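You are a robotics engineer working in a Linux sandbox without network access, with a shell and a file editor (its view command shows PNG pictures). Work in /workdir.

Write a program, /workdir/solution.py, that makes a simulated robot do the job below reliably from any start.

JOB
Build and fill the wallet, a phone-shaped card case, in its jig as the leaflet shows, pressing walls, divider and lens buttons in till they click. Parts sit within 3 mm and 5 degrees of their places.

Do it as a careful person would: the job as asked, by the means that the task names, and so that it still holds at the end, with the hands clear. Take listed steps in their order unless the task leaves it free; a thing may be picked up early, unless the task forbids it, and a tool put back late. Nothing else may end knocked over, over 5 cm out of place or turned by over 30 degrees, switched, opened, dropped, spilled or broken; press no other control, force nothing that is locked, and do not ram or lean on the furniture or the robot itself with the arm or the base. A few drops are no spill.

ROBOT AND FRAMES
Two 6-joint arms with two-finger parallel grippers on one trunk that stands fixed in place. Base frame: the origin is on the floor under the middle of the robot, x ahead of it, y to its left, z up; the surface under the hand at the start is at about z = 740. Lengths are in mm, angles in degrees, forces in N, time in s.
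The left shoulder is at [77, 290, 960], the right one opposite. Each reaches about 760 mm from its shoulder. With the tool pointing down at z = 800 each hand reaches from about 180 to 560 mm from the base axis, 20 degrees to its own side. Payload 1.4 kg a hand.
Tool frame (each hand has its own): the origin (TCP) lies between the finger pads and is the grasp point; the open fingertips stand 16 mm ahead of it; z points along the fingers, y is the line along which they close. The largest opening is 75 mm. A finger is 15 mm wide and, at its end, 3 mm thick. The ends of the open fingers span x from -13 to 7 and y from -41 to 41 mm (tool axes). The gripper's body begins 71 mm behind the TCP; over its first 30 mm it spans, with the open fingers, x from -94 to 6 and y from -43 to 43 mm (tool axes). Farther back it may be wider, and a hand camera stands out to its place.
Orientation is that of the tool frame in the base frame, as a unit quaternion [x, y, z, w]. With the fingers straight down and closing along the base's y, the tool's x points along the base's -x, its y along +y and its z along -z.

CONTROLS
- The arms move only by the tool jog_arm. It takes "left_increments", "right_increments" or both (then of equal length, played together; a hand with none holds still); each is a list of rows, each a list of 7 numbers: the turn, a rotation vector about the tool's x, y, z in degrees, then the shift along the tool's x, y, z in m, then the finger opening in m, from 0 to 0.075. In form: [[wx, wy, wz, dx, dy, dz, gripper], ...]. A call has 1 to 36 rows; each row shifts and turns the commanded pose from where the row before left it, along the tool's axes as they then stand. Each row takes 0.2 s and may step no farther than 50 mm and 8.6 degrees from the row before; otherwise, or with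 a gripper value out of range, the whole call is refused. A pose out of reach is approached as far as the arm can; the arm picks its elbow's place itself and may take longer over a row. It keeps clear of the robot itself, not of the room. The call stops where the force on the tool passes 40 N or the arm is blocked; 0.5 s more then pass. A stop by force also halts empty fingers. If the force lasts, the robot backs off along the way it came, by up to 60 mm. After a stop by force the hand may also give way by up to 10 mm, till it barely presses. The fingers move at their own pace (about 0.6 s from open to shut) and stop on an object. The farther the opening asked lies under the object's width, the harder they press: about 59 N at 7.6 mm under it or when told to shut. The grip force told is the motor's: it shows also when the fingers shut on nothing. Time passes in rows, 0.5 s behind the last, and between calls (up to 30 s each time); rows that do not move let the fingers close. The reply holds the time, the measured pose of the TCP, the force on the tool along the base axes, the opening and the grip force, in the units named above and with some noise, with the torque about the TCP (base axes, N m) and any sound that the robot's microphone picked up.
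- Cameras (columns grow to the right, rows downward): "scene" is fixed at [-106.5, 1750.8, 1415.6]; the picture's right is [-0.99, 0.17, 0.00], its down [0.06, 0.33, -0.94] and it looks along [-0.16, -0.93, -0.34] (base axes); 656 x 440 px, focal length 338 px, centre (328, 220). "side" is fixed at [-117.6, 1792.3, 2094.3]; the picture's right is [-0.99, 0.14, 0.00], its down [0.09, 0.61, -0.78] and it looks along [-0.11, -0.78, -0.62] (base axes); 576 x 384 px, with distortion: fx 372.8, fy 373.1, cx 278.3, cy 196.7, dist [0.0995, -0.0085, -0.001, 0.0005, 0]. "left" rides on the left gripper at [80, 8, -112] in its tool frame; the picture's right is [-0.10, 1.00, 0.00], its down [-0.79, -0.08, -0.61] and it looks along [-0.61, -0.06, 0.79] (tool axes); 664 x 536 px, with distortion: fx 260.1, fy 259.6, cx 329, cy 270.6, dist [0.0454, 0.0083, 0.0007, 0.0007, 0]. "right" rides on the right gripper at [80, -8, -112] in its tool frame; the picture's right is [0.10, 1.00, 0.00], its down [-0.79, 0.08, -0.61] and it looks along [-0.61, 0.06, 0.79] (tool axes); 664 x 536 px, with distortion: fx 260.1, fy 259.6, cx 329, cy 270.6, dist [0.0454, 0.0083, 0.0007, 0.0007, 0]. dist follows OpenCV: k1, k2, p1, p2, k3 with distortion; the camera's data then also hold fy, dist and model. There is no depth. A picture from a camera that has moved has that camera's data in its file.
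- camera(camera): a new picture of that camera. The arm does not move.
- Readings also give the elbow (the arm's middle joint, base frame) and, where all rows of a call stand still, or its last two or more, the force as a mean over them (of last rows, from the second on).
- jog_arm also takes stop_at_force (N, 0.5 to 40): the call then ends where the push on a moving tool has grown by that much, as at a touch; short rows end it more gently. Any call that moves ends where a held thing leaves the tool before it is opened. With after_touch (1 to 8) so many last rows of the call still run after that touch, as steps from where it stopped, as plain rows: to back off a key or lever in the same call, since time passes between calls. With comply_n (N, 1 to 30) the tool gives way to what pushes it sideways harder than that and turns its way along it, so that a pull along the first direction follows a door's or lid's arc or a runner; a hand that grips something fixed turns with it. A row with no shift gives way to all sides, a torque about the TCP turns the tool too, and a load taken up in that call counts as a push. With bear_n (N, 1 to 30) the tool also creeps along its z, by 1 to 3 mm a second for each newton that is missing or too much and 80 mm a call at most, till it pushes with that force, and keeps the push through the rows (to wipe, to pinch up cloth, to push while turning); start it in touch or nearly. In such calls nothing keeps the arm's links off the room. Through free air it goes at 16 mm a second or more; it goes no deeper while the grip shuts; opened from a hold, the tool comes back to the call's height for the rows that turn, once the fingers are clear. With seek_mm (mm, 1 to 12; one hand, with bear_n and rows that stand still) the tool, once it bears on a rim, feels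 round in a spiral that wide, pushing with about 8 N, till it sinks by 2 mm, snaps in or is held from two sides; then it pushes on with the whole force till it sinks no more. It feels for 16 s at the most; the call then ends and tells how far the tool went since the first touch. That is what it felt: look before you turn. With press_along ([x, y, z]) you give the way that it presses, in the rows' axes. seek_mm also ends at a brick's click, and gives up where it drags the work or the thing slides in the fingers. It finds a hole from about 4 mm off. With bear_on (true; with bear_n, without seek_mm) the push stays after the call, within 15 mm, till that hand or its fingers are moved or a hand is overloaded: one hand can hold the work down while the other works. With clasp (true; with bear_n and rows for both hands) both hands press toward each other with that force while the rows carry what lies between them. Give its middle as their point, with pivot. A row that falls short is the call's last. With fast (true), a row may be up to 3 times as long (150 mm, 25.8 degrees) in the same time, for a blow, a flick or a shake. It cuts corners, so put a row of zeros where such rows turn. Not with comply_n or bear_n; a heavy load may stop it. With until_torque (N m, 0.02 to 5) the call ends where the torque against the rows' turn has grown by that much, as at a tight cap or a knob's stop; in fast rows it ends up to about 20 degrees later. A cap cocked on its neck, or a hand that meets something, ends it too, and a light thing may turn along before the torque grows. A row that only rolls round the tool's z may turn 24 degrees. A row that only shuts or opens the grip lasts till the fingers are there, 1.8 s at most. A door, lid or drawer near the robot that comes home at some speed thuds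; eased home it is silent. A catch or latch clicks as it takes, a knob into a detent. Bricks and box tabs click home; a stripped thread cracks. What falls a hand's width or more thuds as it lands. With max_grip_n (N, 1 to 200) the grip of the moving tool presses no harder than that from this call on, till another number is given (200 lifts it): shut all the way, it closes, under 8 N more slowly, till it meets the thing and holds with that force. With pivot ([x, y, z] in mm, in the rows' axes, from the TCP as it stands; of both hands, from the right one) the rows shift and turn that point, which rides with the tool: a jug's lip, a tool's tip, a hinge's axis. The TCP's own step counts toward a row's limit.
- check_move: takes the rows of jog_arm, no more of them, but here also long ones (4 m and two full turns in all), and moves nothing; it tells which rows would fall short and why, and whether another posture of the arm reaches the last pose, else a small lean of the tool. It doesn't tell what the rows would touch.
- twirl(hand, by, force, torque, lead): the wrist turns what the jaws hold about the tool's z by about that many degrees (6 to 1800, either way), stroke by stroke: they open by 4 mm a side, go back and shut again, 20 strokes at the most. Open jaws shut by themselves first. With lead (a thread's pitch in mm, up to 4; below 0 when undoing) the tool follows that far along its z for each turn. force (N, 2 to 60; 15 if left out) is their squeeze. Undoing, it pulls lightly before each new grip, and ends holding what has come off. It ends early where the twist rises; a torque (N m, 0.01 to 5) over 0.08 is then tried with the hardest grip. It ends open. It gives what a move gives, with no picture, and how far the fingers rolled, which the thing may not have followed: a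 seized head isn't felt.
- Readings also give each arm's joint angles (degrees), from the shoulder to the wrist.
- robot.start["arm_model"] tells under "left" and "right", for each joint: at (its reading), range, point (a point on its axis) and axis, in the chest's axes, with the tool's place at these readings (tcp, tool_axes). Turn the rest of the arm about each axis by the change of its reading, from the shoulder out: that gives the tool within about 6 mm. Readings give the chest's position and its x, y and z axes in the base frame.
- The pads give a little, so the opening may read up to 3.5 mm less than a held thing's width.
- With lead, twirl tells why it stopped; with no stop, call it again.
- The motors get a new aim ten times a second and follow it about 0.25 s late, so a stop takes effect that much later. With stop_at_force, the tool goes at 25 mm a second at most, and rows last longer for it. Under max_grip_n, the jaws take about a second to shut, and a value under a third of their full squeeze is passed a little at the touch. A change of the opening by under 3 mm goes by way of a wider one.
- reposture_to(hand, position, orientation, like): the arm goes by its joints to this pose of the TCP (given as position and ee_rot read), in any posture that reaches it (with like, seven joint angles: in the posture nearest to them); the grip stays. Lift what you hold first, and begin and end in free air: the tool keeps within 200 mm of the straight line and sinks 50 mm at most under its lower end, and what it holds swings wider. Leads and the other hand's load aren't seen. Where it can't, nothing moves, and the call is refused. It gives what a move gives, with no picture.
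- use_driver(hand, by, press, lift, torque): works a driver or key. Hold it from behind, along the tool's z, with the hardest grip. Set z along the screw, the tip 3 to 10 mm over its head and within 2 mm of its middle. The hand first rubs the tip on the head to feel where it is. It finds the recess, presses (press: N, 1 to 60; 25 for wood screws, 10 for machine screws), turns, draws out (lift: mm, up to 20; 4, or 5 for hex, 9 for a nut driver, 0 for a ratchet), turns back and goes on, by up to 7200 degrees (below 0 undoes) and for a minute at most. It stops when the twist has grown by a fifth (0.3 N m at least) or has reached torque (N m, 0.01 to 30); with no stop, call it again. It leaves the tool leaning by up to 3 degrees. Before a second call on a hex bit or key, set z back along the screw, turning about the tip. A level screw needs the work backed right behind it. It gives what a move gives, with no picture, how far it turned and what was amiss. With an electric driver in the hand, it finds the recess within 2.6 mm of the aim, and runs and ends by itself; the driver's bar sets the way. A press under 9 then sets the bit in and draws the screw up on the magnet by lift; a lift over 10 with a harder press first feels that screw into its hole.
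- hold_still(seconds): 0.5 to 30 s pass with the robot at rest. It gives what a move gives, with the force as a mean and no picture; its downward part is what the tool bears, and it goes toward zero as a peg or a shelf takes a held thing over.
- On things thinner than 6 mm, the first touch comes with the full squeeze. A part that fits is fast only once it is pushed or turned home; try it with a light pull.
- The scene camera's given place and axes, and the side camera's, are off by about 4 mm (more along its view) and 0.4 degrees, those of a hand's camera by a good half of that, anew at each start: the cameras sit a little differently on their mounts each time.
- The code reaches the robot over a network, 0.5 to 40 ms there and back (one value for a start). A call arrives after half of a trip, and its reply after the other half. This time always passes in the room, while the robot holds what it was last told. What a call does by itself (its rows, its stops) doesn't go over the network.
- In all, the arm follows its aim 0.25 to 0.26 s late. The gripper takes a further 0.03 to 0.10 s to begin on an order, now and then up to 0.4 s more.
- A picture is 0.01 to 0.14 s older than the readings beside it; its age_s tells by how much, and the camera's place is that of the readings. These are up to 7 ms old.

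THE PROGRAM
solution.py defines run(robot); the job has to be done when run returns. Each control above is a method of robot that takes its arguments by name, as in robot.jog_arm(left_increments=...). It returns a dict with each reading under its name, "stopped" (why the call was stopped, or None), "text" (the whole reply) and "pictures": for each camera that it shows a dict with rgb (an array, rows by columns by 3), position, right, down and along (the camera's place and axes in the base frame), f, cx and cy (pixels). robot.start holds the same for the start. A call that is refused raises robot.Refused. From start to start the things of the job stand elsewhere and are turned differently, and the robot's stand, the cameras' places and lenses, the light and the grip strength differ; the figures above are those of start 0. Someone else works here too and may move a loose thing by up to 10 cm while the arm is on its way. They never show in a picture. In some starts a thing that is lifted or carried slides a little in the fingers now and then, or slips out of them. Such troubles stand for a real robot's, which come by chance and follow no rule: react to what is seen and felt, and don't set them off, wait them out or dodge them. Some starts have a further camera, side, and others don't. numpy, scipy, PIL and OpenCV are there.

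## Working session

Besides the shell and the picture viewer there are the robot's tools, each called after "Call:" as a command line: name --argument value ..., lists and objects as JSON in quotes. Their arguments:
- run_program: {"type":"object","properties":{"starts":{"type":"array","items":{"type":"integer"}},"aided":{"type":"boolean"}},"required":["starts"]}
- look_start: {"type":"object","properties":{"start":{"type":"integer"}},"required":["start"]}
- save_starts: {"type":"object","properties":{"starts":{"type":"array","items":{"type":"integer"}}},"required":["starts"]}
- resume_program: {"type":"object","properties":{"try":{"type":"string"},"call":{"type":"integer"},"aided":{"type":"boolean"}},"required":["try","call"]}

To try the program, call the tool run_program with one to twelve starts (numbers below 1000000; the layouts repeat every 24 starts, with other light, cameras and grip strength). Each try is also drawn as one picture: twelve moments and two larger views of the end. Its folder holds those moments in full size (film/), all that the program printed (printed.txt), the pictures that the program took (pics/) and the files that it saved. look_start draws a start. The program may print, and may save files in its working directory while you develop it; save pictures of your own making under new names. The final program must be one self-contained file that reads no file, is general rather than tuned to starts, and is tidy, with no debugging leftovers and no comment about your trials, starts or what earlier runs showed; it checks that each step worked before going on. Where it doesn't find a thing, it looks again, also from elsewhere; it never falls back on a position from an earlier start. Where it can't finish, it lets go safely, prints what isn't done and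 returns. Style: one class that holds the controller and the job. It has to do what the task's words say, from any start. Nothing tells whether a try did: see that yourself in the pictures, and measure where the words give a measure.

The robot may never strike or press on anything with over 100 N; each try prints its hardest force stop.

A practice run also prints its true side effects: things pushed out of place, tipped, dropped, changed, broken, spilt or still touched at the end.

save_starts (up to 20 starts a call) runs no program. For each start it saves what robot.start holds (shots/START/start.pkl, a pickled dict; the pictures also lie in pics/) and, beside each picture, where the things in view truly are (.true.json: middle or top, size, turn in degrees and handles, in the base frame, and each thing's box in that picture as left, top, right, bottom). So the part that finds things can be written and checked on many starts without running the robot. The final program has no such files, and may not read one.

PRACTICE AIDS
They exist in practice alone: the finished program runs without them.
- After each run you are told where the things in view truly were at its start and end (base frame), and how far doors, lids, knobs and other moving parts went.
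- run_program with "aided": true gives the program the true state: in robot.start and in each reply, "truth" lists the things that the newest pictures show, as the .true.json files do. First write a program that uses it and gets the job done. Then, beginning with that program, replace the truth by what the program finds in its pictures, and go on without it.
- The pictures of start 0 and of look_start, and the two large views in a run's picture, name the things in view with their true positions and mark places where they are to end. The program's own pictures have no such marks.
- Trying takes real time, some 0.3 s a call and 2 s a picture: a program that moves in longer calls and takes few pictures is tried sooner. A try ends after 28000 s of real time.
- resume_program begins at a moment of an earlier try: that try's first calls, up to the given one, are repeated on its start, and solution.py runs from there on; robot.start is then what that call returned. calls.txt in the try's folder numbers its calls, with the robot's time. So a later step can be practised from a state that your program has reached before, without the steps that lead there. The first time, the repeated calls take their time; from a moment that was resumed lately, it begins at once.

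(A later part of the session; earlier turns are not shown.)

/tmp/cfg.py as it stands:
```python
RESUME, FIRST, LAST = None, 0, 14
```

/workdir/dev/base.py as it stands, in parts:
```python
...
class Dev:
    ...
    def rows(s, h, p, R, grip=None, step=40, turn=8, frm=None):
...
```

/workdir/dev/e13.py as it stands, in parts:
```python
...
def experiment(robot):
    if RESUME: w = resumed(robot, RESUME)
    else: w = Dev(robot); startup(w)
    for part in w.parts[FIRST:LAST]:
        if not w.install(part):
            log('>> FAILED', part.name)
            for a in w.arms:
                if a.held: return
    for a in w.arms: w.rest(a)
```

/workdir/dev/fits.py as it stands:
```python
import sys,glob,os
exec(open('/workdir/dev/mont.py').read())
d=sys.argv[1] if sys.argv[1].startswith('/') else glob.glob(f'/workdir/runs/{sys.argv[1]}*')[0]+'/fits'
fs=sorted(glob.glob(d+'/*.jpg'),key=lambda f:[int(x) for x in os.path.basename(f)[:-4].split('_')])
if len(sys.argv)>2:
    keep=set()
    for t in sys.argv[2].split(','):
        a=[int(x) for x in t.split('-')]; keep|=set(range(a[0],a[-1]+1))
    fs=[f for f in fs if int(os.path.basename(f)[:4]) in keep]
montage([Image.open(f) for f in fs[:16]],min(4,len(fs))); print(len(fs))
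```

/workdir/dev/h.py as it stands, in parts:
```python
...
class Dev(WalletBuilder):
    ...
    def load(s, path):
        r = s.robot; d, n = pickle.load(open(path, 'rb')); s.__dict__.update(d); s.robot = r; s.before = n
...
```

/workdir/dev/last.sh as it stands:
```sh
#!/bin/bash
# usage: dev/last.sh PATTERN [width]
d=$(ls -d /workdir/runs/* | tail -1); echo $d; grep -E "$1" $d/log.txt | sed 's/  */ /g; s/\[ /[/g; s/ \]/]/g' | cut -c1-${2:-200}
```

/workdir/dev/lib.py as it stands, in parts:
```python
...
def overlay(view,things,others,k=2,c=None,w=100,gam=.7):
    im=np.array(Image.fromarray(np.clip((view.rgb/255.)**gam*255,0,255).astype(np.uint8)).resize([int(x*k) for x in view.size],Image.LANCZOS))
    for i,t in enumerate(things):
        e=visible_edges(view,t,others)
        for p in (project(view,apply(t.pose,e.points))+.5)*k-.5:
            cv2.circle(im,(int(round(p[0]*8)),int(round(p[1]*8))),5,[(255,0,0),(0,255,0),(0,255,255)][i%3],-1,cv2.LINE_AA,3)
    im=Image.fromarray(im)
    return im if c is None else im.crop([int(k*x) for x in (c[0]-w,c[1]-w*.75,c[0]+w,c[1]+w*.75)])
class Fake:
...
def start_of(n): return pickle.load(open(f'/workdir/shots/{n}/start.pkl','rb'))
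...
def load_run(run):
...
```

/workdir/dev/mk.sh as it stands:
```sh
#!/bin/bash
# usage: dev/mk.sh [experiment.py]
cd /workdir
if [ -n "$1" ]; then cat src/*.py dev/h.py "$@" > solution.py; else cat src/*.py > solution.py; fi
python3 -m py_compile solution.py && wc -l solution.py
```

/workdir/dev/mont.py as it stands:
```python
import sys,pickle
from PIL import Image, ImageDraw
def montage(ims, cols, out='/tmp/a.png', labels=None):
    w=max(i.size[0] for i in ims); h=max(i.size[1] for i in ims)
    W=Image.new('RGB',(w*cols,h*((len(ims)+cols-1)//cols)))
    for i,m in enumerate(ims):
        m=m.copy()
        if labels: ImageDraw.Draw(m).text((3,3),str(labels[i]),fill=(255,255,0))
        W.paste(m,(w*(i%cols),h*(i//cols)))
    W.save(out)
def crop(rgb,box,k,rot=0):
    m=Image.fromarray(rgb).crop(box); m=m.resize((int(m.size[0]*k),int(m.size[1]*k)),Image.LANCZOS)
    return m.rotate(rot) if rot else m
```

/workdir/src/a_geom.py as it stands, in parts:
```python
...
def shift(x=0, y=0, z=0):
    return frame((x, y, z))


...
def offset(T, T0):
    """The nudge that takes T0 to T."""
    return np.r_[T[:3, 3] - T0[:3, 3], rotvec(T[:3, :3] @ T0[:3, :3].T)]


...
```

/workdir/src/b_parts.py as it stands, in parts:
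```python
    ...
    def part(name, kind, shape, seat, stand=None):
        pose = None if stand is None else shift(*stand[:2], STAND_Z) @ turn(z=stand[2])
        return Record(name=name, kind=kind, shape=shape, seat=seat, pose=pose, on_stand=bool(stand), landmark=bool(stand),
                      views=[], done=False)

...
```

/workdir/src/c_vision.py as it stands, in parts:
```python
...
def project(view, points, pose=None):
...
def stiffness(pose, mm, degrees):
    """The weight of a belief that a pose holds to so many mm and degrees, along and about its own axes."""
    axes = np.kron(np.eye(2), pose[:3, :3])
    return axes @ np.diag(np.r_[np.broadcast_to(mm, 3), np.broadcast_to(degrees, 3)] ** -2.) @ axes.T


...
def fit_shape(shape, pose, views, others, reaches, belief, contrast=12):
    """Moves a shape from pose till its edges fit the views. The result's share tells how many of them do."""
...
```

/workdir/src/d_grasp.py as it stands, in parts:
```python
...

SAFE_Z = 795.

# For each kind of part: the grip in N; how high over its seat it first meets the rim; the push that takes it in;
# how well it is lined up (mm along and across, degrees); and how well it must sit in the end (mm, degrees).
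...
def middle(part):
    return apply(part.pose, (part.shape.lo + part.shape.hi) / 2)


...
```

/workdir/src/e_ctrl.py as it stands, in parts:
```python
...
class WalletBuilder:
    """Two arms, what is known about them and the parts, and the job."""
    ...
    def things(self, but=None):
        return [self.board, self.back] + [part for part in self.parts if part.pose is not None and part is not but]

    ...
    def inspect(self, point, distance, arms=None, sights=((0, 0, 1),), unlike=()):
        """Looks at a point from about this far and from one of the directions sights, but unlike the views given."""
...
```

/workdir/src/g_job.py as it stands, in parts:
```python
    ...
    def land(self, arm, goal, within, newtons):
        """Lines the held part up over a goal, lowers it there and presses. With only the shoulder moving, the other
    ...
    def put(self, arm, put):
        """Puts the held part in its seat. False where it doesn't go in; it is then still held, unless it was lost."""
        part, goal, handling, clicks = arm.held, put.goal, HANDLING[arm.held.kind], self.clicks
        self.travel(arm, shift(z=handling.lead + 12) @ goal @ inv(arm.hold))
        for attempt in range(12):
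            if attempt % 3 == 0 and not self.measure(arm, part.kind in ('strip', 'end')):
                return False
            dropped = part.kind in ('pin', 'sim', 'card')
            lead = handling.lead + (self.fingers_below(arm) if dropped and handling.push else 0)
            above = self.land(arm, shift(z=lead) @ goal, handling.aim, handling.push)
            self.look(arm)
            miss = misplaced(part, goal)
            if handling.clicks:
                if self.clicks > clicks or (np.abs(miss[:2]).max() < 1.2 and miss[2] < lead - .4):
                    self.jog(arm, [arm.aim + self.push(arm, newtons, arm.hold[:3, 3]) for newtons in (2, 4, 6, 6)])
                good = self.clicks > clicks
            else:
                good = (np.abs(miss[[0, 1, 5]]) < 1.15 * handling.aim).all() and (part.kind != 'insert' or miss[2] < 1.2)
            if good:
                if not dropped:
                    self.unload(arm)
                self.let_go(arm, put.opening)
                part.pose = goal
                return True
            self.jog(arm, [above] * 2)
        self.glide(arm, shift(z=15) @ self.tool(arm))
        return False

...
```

View /tmp/a.png

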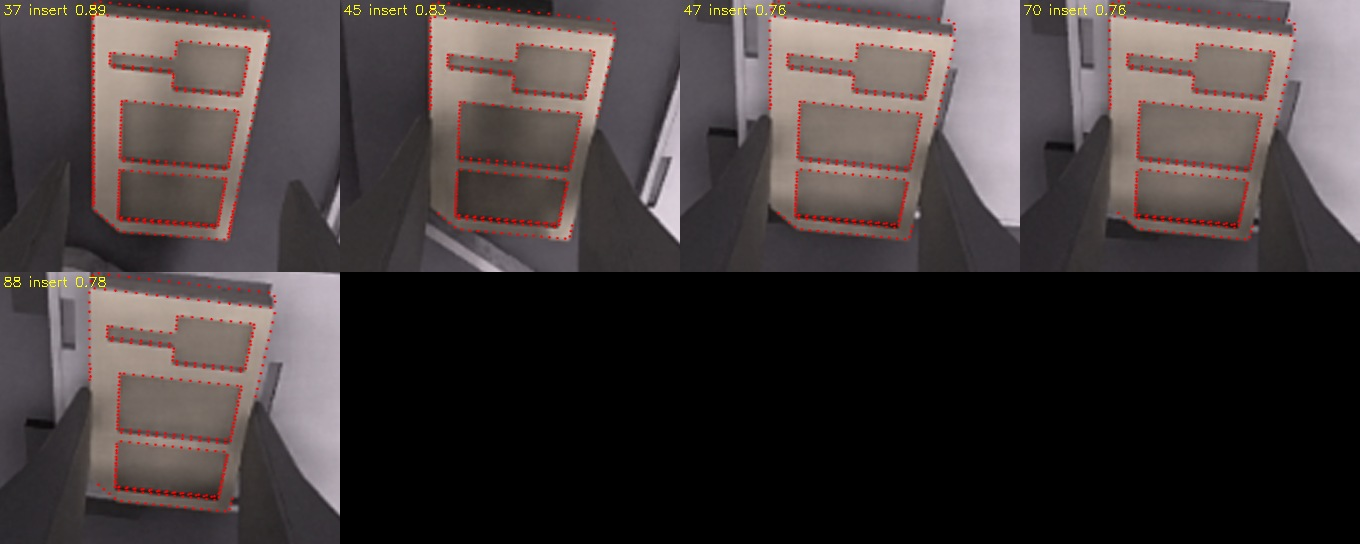

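```bash
cd /workdir && python3 - <<'E'
p='/workdir/src/g_job.py'; s=open(p).read()
s=s.replace('''            above = self.land(arm, shift(z=lead) @ goal, handling.aim, handling.push)
''','''            aside = SEARCH[attempt] if handling.clicks or part.kind == 'insert' else (0, 0)
            above = self.land(arm, goal @ shift(*aside, lead), handling.aim, handling.push)
''')
s=s.replace('''            else:
                good = (np.abs(miss[[0, 1, 5]]) < 1.15 * handling.aim).all() and (part.kind != 'insert' or miss[2] < 1.2)
''','''            elif part.kind == 'insert':
                good = np.abs(miss[:2]).max() < 2 and miss[2] < lead - 1
            else:
                good = (np.abs(miss[[0, 1, 5]]) < (1 + attempt / 12) * handling.aim).all()
''')
s=s.replace("for attempt in range(12):\n            if attempt % 3","for attempt in range(len(SEARCH)):\n            if attempt % 3")
open(p,'w').write(s)
p='/workdir/src/d_grasp.py'; s=open(p).read()
s=s.replace("SAFE_Z = 795.\n","SAFE_Z = 795.\nSEARCH = ((0, 0), (0, 0), (0, -1), (0, 0), (1.2, 0), (-1.2, 0), (0, 1), (2, 0), (-2, 0), (0, 0), (1, -1.5), (-1, 1.5))\n")
open(p,'w').write(s)
p='/workdir/dev/e13.py'; s=open(p).read()
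s=s.replace('''                if a.held: return
''','''                if a.held: return
        if SHOW and part.name in SHOW:
            part.pose = part.seat; views = []
            for sight in ((0, 0, 1), (0, -.7, .7), (.7, 0, .7), (-.7, 0, .7), (.5, -.5, .7)): views.append(w.inspect(middle(part), 170, sights=[sight]))
            pickle.dump([{k: x for k, x in vars(v).items() if k != 'image'} for v in views], open('show_%s.pkl' % part.name.split()[0], 'wb'))
        if not part.done: part.pose, part.done = part.seat, True
''')
open(p,'w').write(s)
E
echo "RESUME, FIRST, LAST, SHOW = '017_start3/k0', 0, 14, ('insert', 'red sim', 'white end wall', 'cover', 'near lens')" > /tmp/cfg.py; dev/mk.sh dev/e13.py /tmp/cfg.py
```

```text
1593 solution.py
```

Call:
resume_program --try "017_start3" --call 34 --aided true

```text
start 3: the program ran to its end; ended at 778 s after 437 calls; force stops 0; side effects: wl card1 is still touched; wl side1 is still touched; picture: runs/018_start3/film.png
truly, at the start (base frame, mm): sim pocket insert middle [459.0, -45.0, 759.0], turned 0.0 degrees; red sim card middle [287.0, 10.0, 756.0], turned -90.0 degrees; green sim card middle [287.0, -45.0, 756.0], turned -90.0 degrees; orange eject pin middle [287.0, -103.0, 757.0], turned -90.0 degrees; yellow travel card middle [283.0, -295.0, 756.0], turned -90.0 degrees; purple travel card middle [363.0, -295.0, 756.0], turned -90.0 degrees; blue wallet cover middle [455.0, -248.0, 761.0], turned -90.0 degrees; long wall strip middle [229.0, 49.0, 751.0], turned -175.0 degrees; long wall strip middle [407.0, 278.0, 751.0], turned -54.0 degrees; white end wall middle [465.0, 31.0, 753.0], turned -130.0 degrees; grey end wall middle [229.0, -92.0, 748.0], turned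 -51.0 degrees; divider strip middle [479.0, 261.0, 753.0], turned 159.0 degrees; black lens button middle [217.0, -207.0, 745.0], turned 160.0 degrees; black lens button middle [347.0, -410.0, 745.0], turned -74.0 degrees; slotted wallet back middle [375.0, -45.0, 751.0], turned -90.0 degrees; wallet parts board middle [375.0, -45.0, 748.0], turned -90.0 degrees
truly, at the end (base frame, mm): sim pocket insert middle [374.0, -98.0, 754.0], turned -90.0 degrees; red sim card middle [392.0, -97.0, 757.0], turned -90.0 degrees; green sim card middle [372.0, -97.0, 756.0], turned -90.0 degrees; orange eject pin middle [321.0, -102.0, 750.0], turned -89.0 degrees; yellow travel card middle [375.0, -24.0, 754.0], turned -91.0 degrees; purple travel card middle [373.0, -20.0, 760.0], turned -90.0 degrees; blue wallet cover middle [455.0, -247.0, 761.0], turned -90.0 degrees; long wall strip middle [408.0, -44.0, 756.0], turned -90.0 degrees; long wall strip middle [340.0, -44.0, 756.0], turned -90.0 degrees; white end wall middle [374.0, -111.0, 756.0], turned -90.0 degrees; grey end wall middle [229.0, -91.0, 748.0], turned -50.0 degrees; divider strip middle [479.0, 262.0, 753.0], turned 159.0 degrees; black lens button middle [217.0, -207.0, 745.0], turned 160.0 degrees; black lens button middle [347.0, -410.0, 745.0], turned -74.0 degrees; slotted wallet back middle [374.0, -44.0, 751.0], turned -90.0 degrees; wallet parts board middle [375.0, -44.0, 748.0], turned -90.0 degrees
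calls 437 real 700 s in calls 675 s
```

```bash
cd /workdir && dev/last.sh '^>> *(TAKE|took|at|SEATED|FAILED|identify)|Error' 150
```

```text
/workdir/runs/018_start3
>> TAKE 34 insert right cost 5.7 open 49 45 grip [0. 0. 3.3] tilt 8 
>> took 49 True gap 35.4 [-0.79 -0.01 -0.74 -0.63 0.1 0.2]
>> at [-0.48 0.8 -0.26 0.11 0.04 0.22]
>> at [0.69 -0.27 -1.63 -0.09 -0.14 -0.02]
>> SEATED 67 insert True [-0.49 -1.04 1.37 -1.77 0.91 0.78] ([375.0, -98.0, 754.0], -90.0, 0) clock 109.5
>> TAKE 79 eject pin right cost 2.8 open 23 19 grip [0. 0. 0.3] tilt 0 
>> took 88 False gap 23.0 
>> identify eject pin share 0.05 n 4 lean 1 [282.66 -99.94 750.52] ([321.0, -103.0, 750.0], -89.0, 0)
>> FAILED eject pin
>> TAKE 92 green sim right cost 6.6 open 38 34 grip [0. 0.5 -1.] tilt 0 
>> took 101 True gap 24.4 [1.75 -0.03 -0.04 -0. -0.09 0.01]
>> at [-0.76 0.29 0.27 0.15 0.09 0.05]
>> at [-0.19 0.94 0.61 0.15 0.18 -0.1]
>> at [-1.27 2.44 1.64 0.51 0.31 -0.1]
>> at [-0.7 0.7 0.13 0.3 0.15 0.09]
>> at [-1.2 1.7 0.15 0.37 0.21 -0.05]
>> at [-0.2 0.81 0.22 0.2 0.04 -0.06]
>> at [-1.18 2.27 3.09 0.57 0.27 -0.01]
>> at [0.37 -0.22 0.24 -0.04 0.07 -0.14]
>> SEATED 162 green sim True [0.01 0.87 0.06 0.09 0.05 0.2] ([373.0, -97.0, 756.0], -90.0, 0) clock 247.1
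>> TAKE 162 red sim right cost 6.4 open 28 24 grip [0. 0. -1.] tilt 8 
>> took 171 True gap 14.2 [-0.66 -0.03 0.63 -0.03 0.01 0.]
>> at [0.23 0.36 0.23 0.08 -0.09 -0.13]
>> SEATED 184 red sim True [-0.99 0.2 0.14 -0.21 -0.23 2.3] ([392.0, -98.0, 757.0], -90.0, 4) clock 277.2
>> identify divider share 0.34 n 63 lean 8 [478.6 261.66 754.71] ([479.0, 261.0, 753.0], 159.0, 0)
>> FAILED divider
>> identify far long wall share 0.80 n 174 lean 16 [222.22 49.16 751.21] ([229.0, 49.0, 751.0], -175.0, 8)
>> TAKE 205 far long wall right cost 6.7 open 17 13 grip [0. 0. 2.4] tilt 8 
>> took 224 True gap 3.5 [-0.5 0. -0.06 0. -0.03 0.]
>> at [1.05 -1.64 -0.29 -0.21 -0.23 -0.27]
>> at [3.87 -1.99 1.58 -0.37 -1.03 -0.21]
>> at [0.23 0.88 -2.24 0.14 -0.2 0.]
>> SEATED 248 far long wall True [-0.14 0.18 -0. -0.06 -0.02 -0.02] ([410.0, -45.0, 756.0], -90.0, 0) clock 404.0
>> identify near long wall share 0.79 n 166 lean 8 [402.35 276.76 751.96] ([407.0, 278.0, 751.0], -54.0, 8)
>> TAKE 253 near long wall left cost 4.9 open 17 13 grip [0. 0. 2.4] tilt 0 
>> took 263 True gap 3.5 [2.35 -0.1 0.44 -0.04 0.08 0.21]
>> at [-0.2 0.17 -1.59 -0.05 0.03 0.13]
>> SEATED 276 near long wall True [-0.15 0.35 0.01 0.17 0.1 0.23] ([341.0, -45.0, 756.0], -90.0, 0) clock 451.3
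>> identify grey end wall share 0.23 n 58 lean 3 [227.66 -93.12 749.55] ([229.0, -92.0, 748.0], -51.0, 10)
>> FAILED grey end wall
>> identify white end wall share 0.63 n 205 lean 5 [459.44 29.95 754.33] ([465.0, 31.0, 753.0], -130.0, 6)
>> TAKE 287 white end wall right cost 9.6 open 17 13 grip [0. 0. 4.] tilt 8 
>> took 298 True gap 3.2 [-0.26 -0.05 -0.18 0.07 0.3 -0.22]
>> at [-0.2 -0.71 -1.66 -0.22 0.11 0.09]
>> SEATED 319 white end wall True [-0.26 -0.66 0.15 0.07 -0.03 -0.07] ([375.0, -113.0, 756.0], -90.0, 0) clock 544.6
>> TAKE 332 yellow card right cost 6.4 open 67 57 grip [0. 0. -1.] tilt 0 
>> took 342 True gap 53.2 [-0.89 -0.05 0.26 0. 0.06 -0.05]
>> at [-0.17 0.44 -0.13 0.06 0.06 -0.24]
>> SEATED 353 yellow card True [-0.11 0.2 -0.41 -0.38 1.03 -0.41] ([375.0, -28.0, 754.0], -91.0, 0) clock 609.5
>> TAKE 353 purple card right cost 6.5 open 67 57 grip [0. 0. -1.] tilt 0 
>> took 362 True gap 53.2 [0.5 0. -0.65 0.04 0.48 -0.11]
>> at [-0.79 2.74 5.94 0.34 0.09 -0.17]
>> at [-0.94 2.73 5.97 0.61 0.29 0.07]
>> at [-1.13 2.55 5.88 0.28 0.37 -0.09]
>> at [-1.59 3.49 5.63 0.68 0.52 0.1]
>> at [-1.7 3.4 5.76 0.8 0.62 0.05]
>> at [-1.96 2.91 5.78 0.96 0.49 0.1]
>> at [-2.16 2.91 5.92 0.94 0.48 -0.04]
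>> at [-2.44 2.4 5.74 0.55 0.62 -0.05]
>> at [-2.53 2.3 5.81 0.65 0.72 0.04]
>> at [-1.61 2.57 7.51 0.39 0.36 0.]
>> at [-1.66 2.46 7.43 0.22 0.35 -0.11]
>> at [-2.35 2.27 7.41 0.23 0.2 0.11]
>> FAILED purple card
```

```bash
cd /workdir
sed 's/  */ /g; s/\[ /[/g' runs/018_start3/log.txt | sed -n '/>> TAKE 79/,/>> took 88/p' | cut -c1-130; sed 's/  */ /g; s/\[ /[/g' runs/018_start3/log.txt | sed -n '/>> TAKE 353/,$p' | sed -n '16,34p' | cut -c1-130; python3 dev/fits.py 018 80-90,186-192,278-284,364-380
```

```text
>> TAKE 79 eject pin right cost 2.8 open 23 19 grip [0. 0. 0.3] tilt 0 
80 jog r 12 tip [51.94 -87.78 777.5 ] F [0.2 -1.1 0.8] gap 23.4 0.0 
81 look r trust 0.75 innov [0.64 0.19 -0.95 -0.02 -0.21 -0.21]
 refit eject pin 1 share 0.89 n 41 moved [0.4 0.17 0.01 0. 0.01 -0.07]
82 jog r 4 tip [52.63 -87.83 762.79] F [1. -0.6 0.2] gap 23.4 0.0 
83 look r trust 0.74 innov [0.12 -0.05 -0.34 0.02 -0.1 -0.02]
84 jog r 9 tip [51.9 -86.57 760.81] F [0.2 -0.3 -0.1] gap 23.4 0.1 
85 look r trust 0.73 innov [-0.03 0.21 -0.17 0.03 -0.01 -0.09]
 converge True 2 0.65
86 jog r 1 {'max_grip_n': 15} tip [50.98 -85.16 761.77] F [-0.7 0.9 0.4] gap 0.0 2.2 
87 jog r 1 tip [50.95 -86.07 762.02] F [0.3 0. -0.7] gap 23.0 0.0 
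88 jog r 7 tip [50.55 -84.98 786.83] F [0.4 0. -0.7] gap 23.0 0.1 
>> took 88 False gap 23.0 
363 jog r 14 tip [-19.51 -0.16 772.65] F [0.3 -0.1 0.7] gap 53.2 13.1 
364 look r trust 0.91 innov [-0.84 -0.36 -0.31 0.15 -0.14 0.22]
 refit purple card 1 share 0.54 n 57 moved [0.13 -0.4 0.19 0.25 -0.03 -0.69]
 refit purple card 1 share 0.74 n 69 moved [3.58 0.99 8.32 -0.11 -5.87 0.03]
>> measure 364 True False changed [3.58 -1.06 -8.36 -0.13 5.87 -0.09]
365 jog r 9 tip [-21.31 0.61 759.28] F [-1. 0. 1.5] gap 53.2 13.2 
366 jog r 9 tip [-22.32 0.23 759.54] F [-2.6 -0.4 1. ] gap 53.2 12.9 
367 jog r 9 tip [-22.48 0.21 759.35] F [-1.3 -2. 0.7] gap 53.2 13.1 
368 jog r 9 tip [-23.23 0.24 759.12] F [1. 0.6 2. ] gap 53.2 12.8 
369 look r trust 0.92 innov [1.61 1.3 0.31 0.08 -0.13 -0.23]
370 jog r 9 tip [-22.07 1.14 759.54] F [-2.9 -2.6 1.5] gap 53.2 12.7 
371 jog r 9 tip [-22.78 1.2 759.51] F [1.9 1.3 2.3] gap 53.2 12.6 
372 look r trust 0.91 innov [0.32 0.37 -0.06 0.02 -0.04 -0.04]
 converge True 8 1.19
373 jog r 5 tip [-22.12 1.5 758.33] F [-0.7 -1.5 6. ] gap 53.2 13.1 
>> land 364 373 Fz 6.0 clicks 3
374 look r trust 0.90 innov [-0.29 0.26 0.78 0.06 0.06 -0. ]
>> at [-0.79 2.74 5.94 0.34 0.09 -0.17]
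375 jog r 2 tip [-22.87 2.1 760.24] F [-0.1 -0.2 1.8] gap 53.2 13.1 
4
```

View /tmp/a.png

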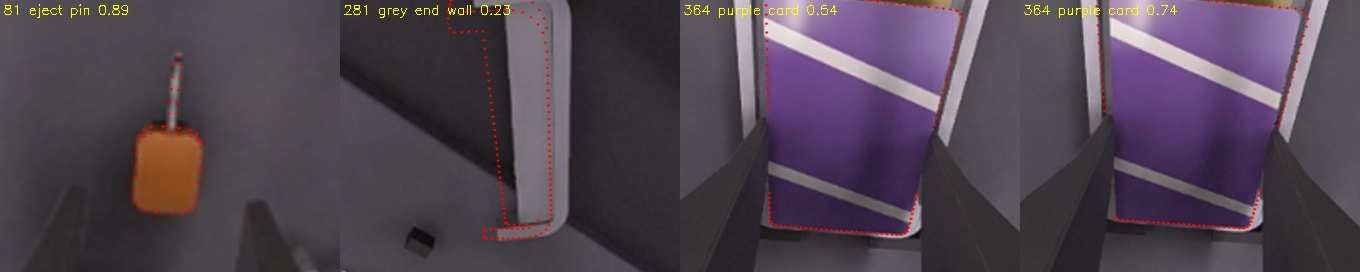

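```bash
cd /workdir
cat >> dev/lib.py <<'E'
def revive(d):
    v=Record(**d); v.image=cv2.GaussianBlur(v.rgb.astype(np.float32),(0,0),.6); return v
def shown(run,name): return [revive(d) for d in pickle.load(open(glob.glob(f'/workdir/runs/{run}*')[0]+f'/show_{name}.pkl','rb'))]
E
python3 - <<'E'
exec(open('/workdir/dev/lib.py').read())
d,S,C=load_run('018'); prev=None; out=[]
for i,(n,kw,r,t) in enumerate(C):
    if n=='jog_arm':
        h='left' if 'left_increments' in kw else 'right'; rows=np.array(kw[h+'_increments'])
        if prev and len(rows)==1 and np.abs(rows[0,:6]).max()<1e-6:
            out.append(np.r_[np.array(r[h+'_position'])-prev[h+'_position'],r[h+'_finger_gap']-prev[h+'_finger_gap']])
    if n!='camera': prev=r
print(np.array(out).round(1)[:12].tolist())
print([k for k in C[2][2].keys()][:8],[c[0] for c in C[:4]])
w=WalletBuilder(Fake(start_of(3))); ins=w.parts[0]; ins.pose=ins.seat; V=shown('018','insert')
f=fit_shape(ins.shape,ins.seat,V,w.things(ins),(4,3,2,1.5,1.2,1.2),stiffness(ins.seat,3,3)); print(f.share,offset(f.pose,ins.seat),[round(v.trust,2) for v in V])
ims=[overlay(v,[f],w.things(ins),4,project(v,np.array((54,0,755.))),56) for v in V[:3]]
V2=shown('018','white')
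ims+=[overlay(v,[],[],2,project(v,np.array((10,0,755.))),112) for v in V2[:2]]
ims+=[Image.fromarray(((V2[0].rgb/255.)**.7*255).astype(np.uint8)).crop((110,0,558,336))]
montage(ims,3)
E
```

```text
[[3.0, 0.8, 2.2, -13.5], [-0.3, -0.5, 0.5, 10.0], [1.2, 0.9, 1.1, -23.4], [-0.9, 0.0, 0.3, 23.0], [0.6, 0.2, 0.1, -13.3], [-0.2, -1.1, 0.1, 10.1], [-0.1, -0.3, 0.2, -14.5], [-0.3, 0.5, -0.1, 10.0], [0.7, 0.4, -0.4, -14.1], [0.4, 0.5, -0.5, 10.0], [0.1, 0.5, 0.1, -13.7], [0.1, -0.2, 0.2, 10.0]]
['stopped', 'text', 'taken', 'truth', 'pictures'] ['jog_arm', 'jog_arm', 'camera', 'jog_arm']
0.771899526638287 [-0.55  0.15  0.03 -0.13  0.07  0.08] [np.float64(0.78), np.float64(0.8), np.float64(0.83), np.float64(0.85), np.float64(0.8)]
```

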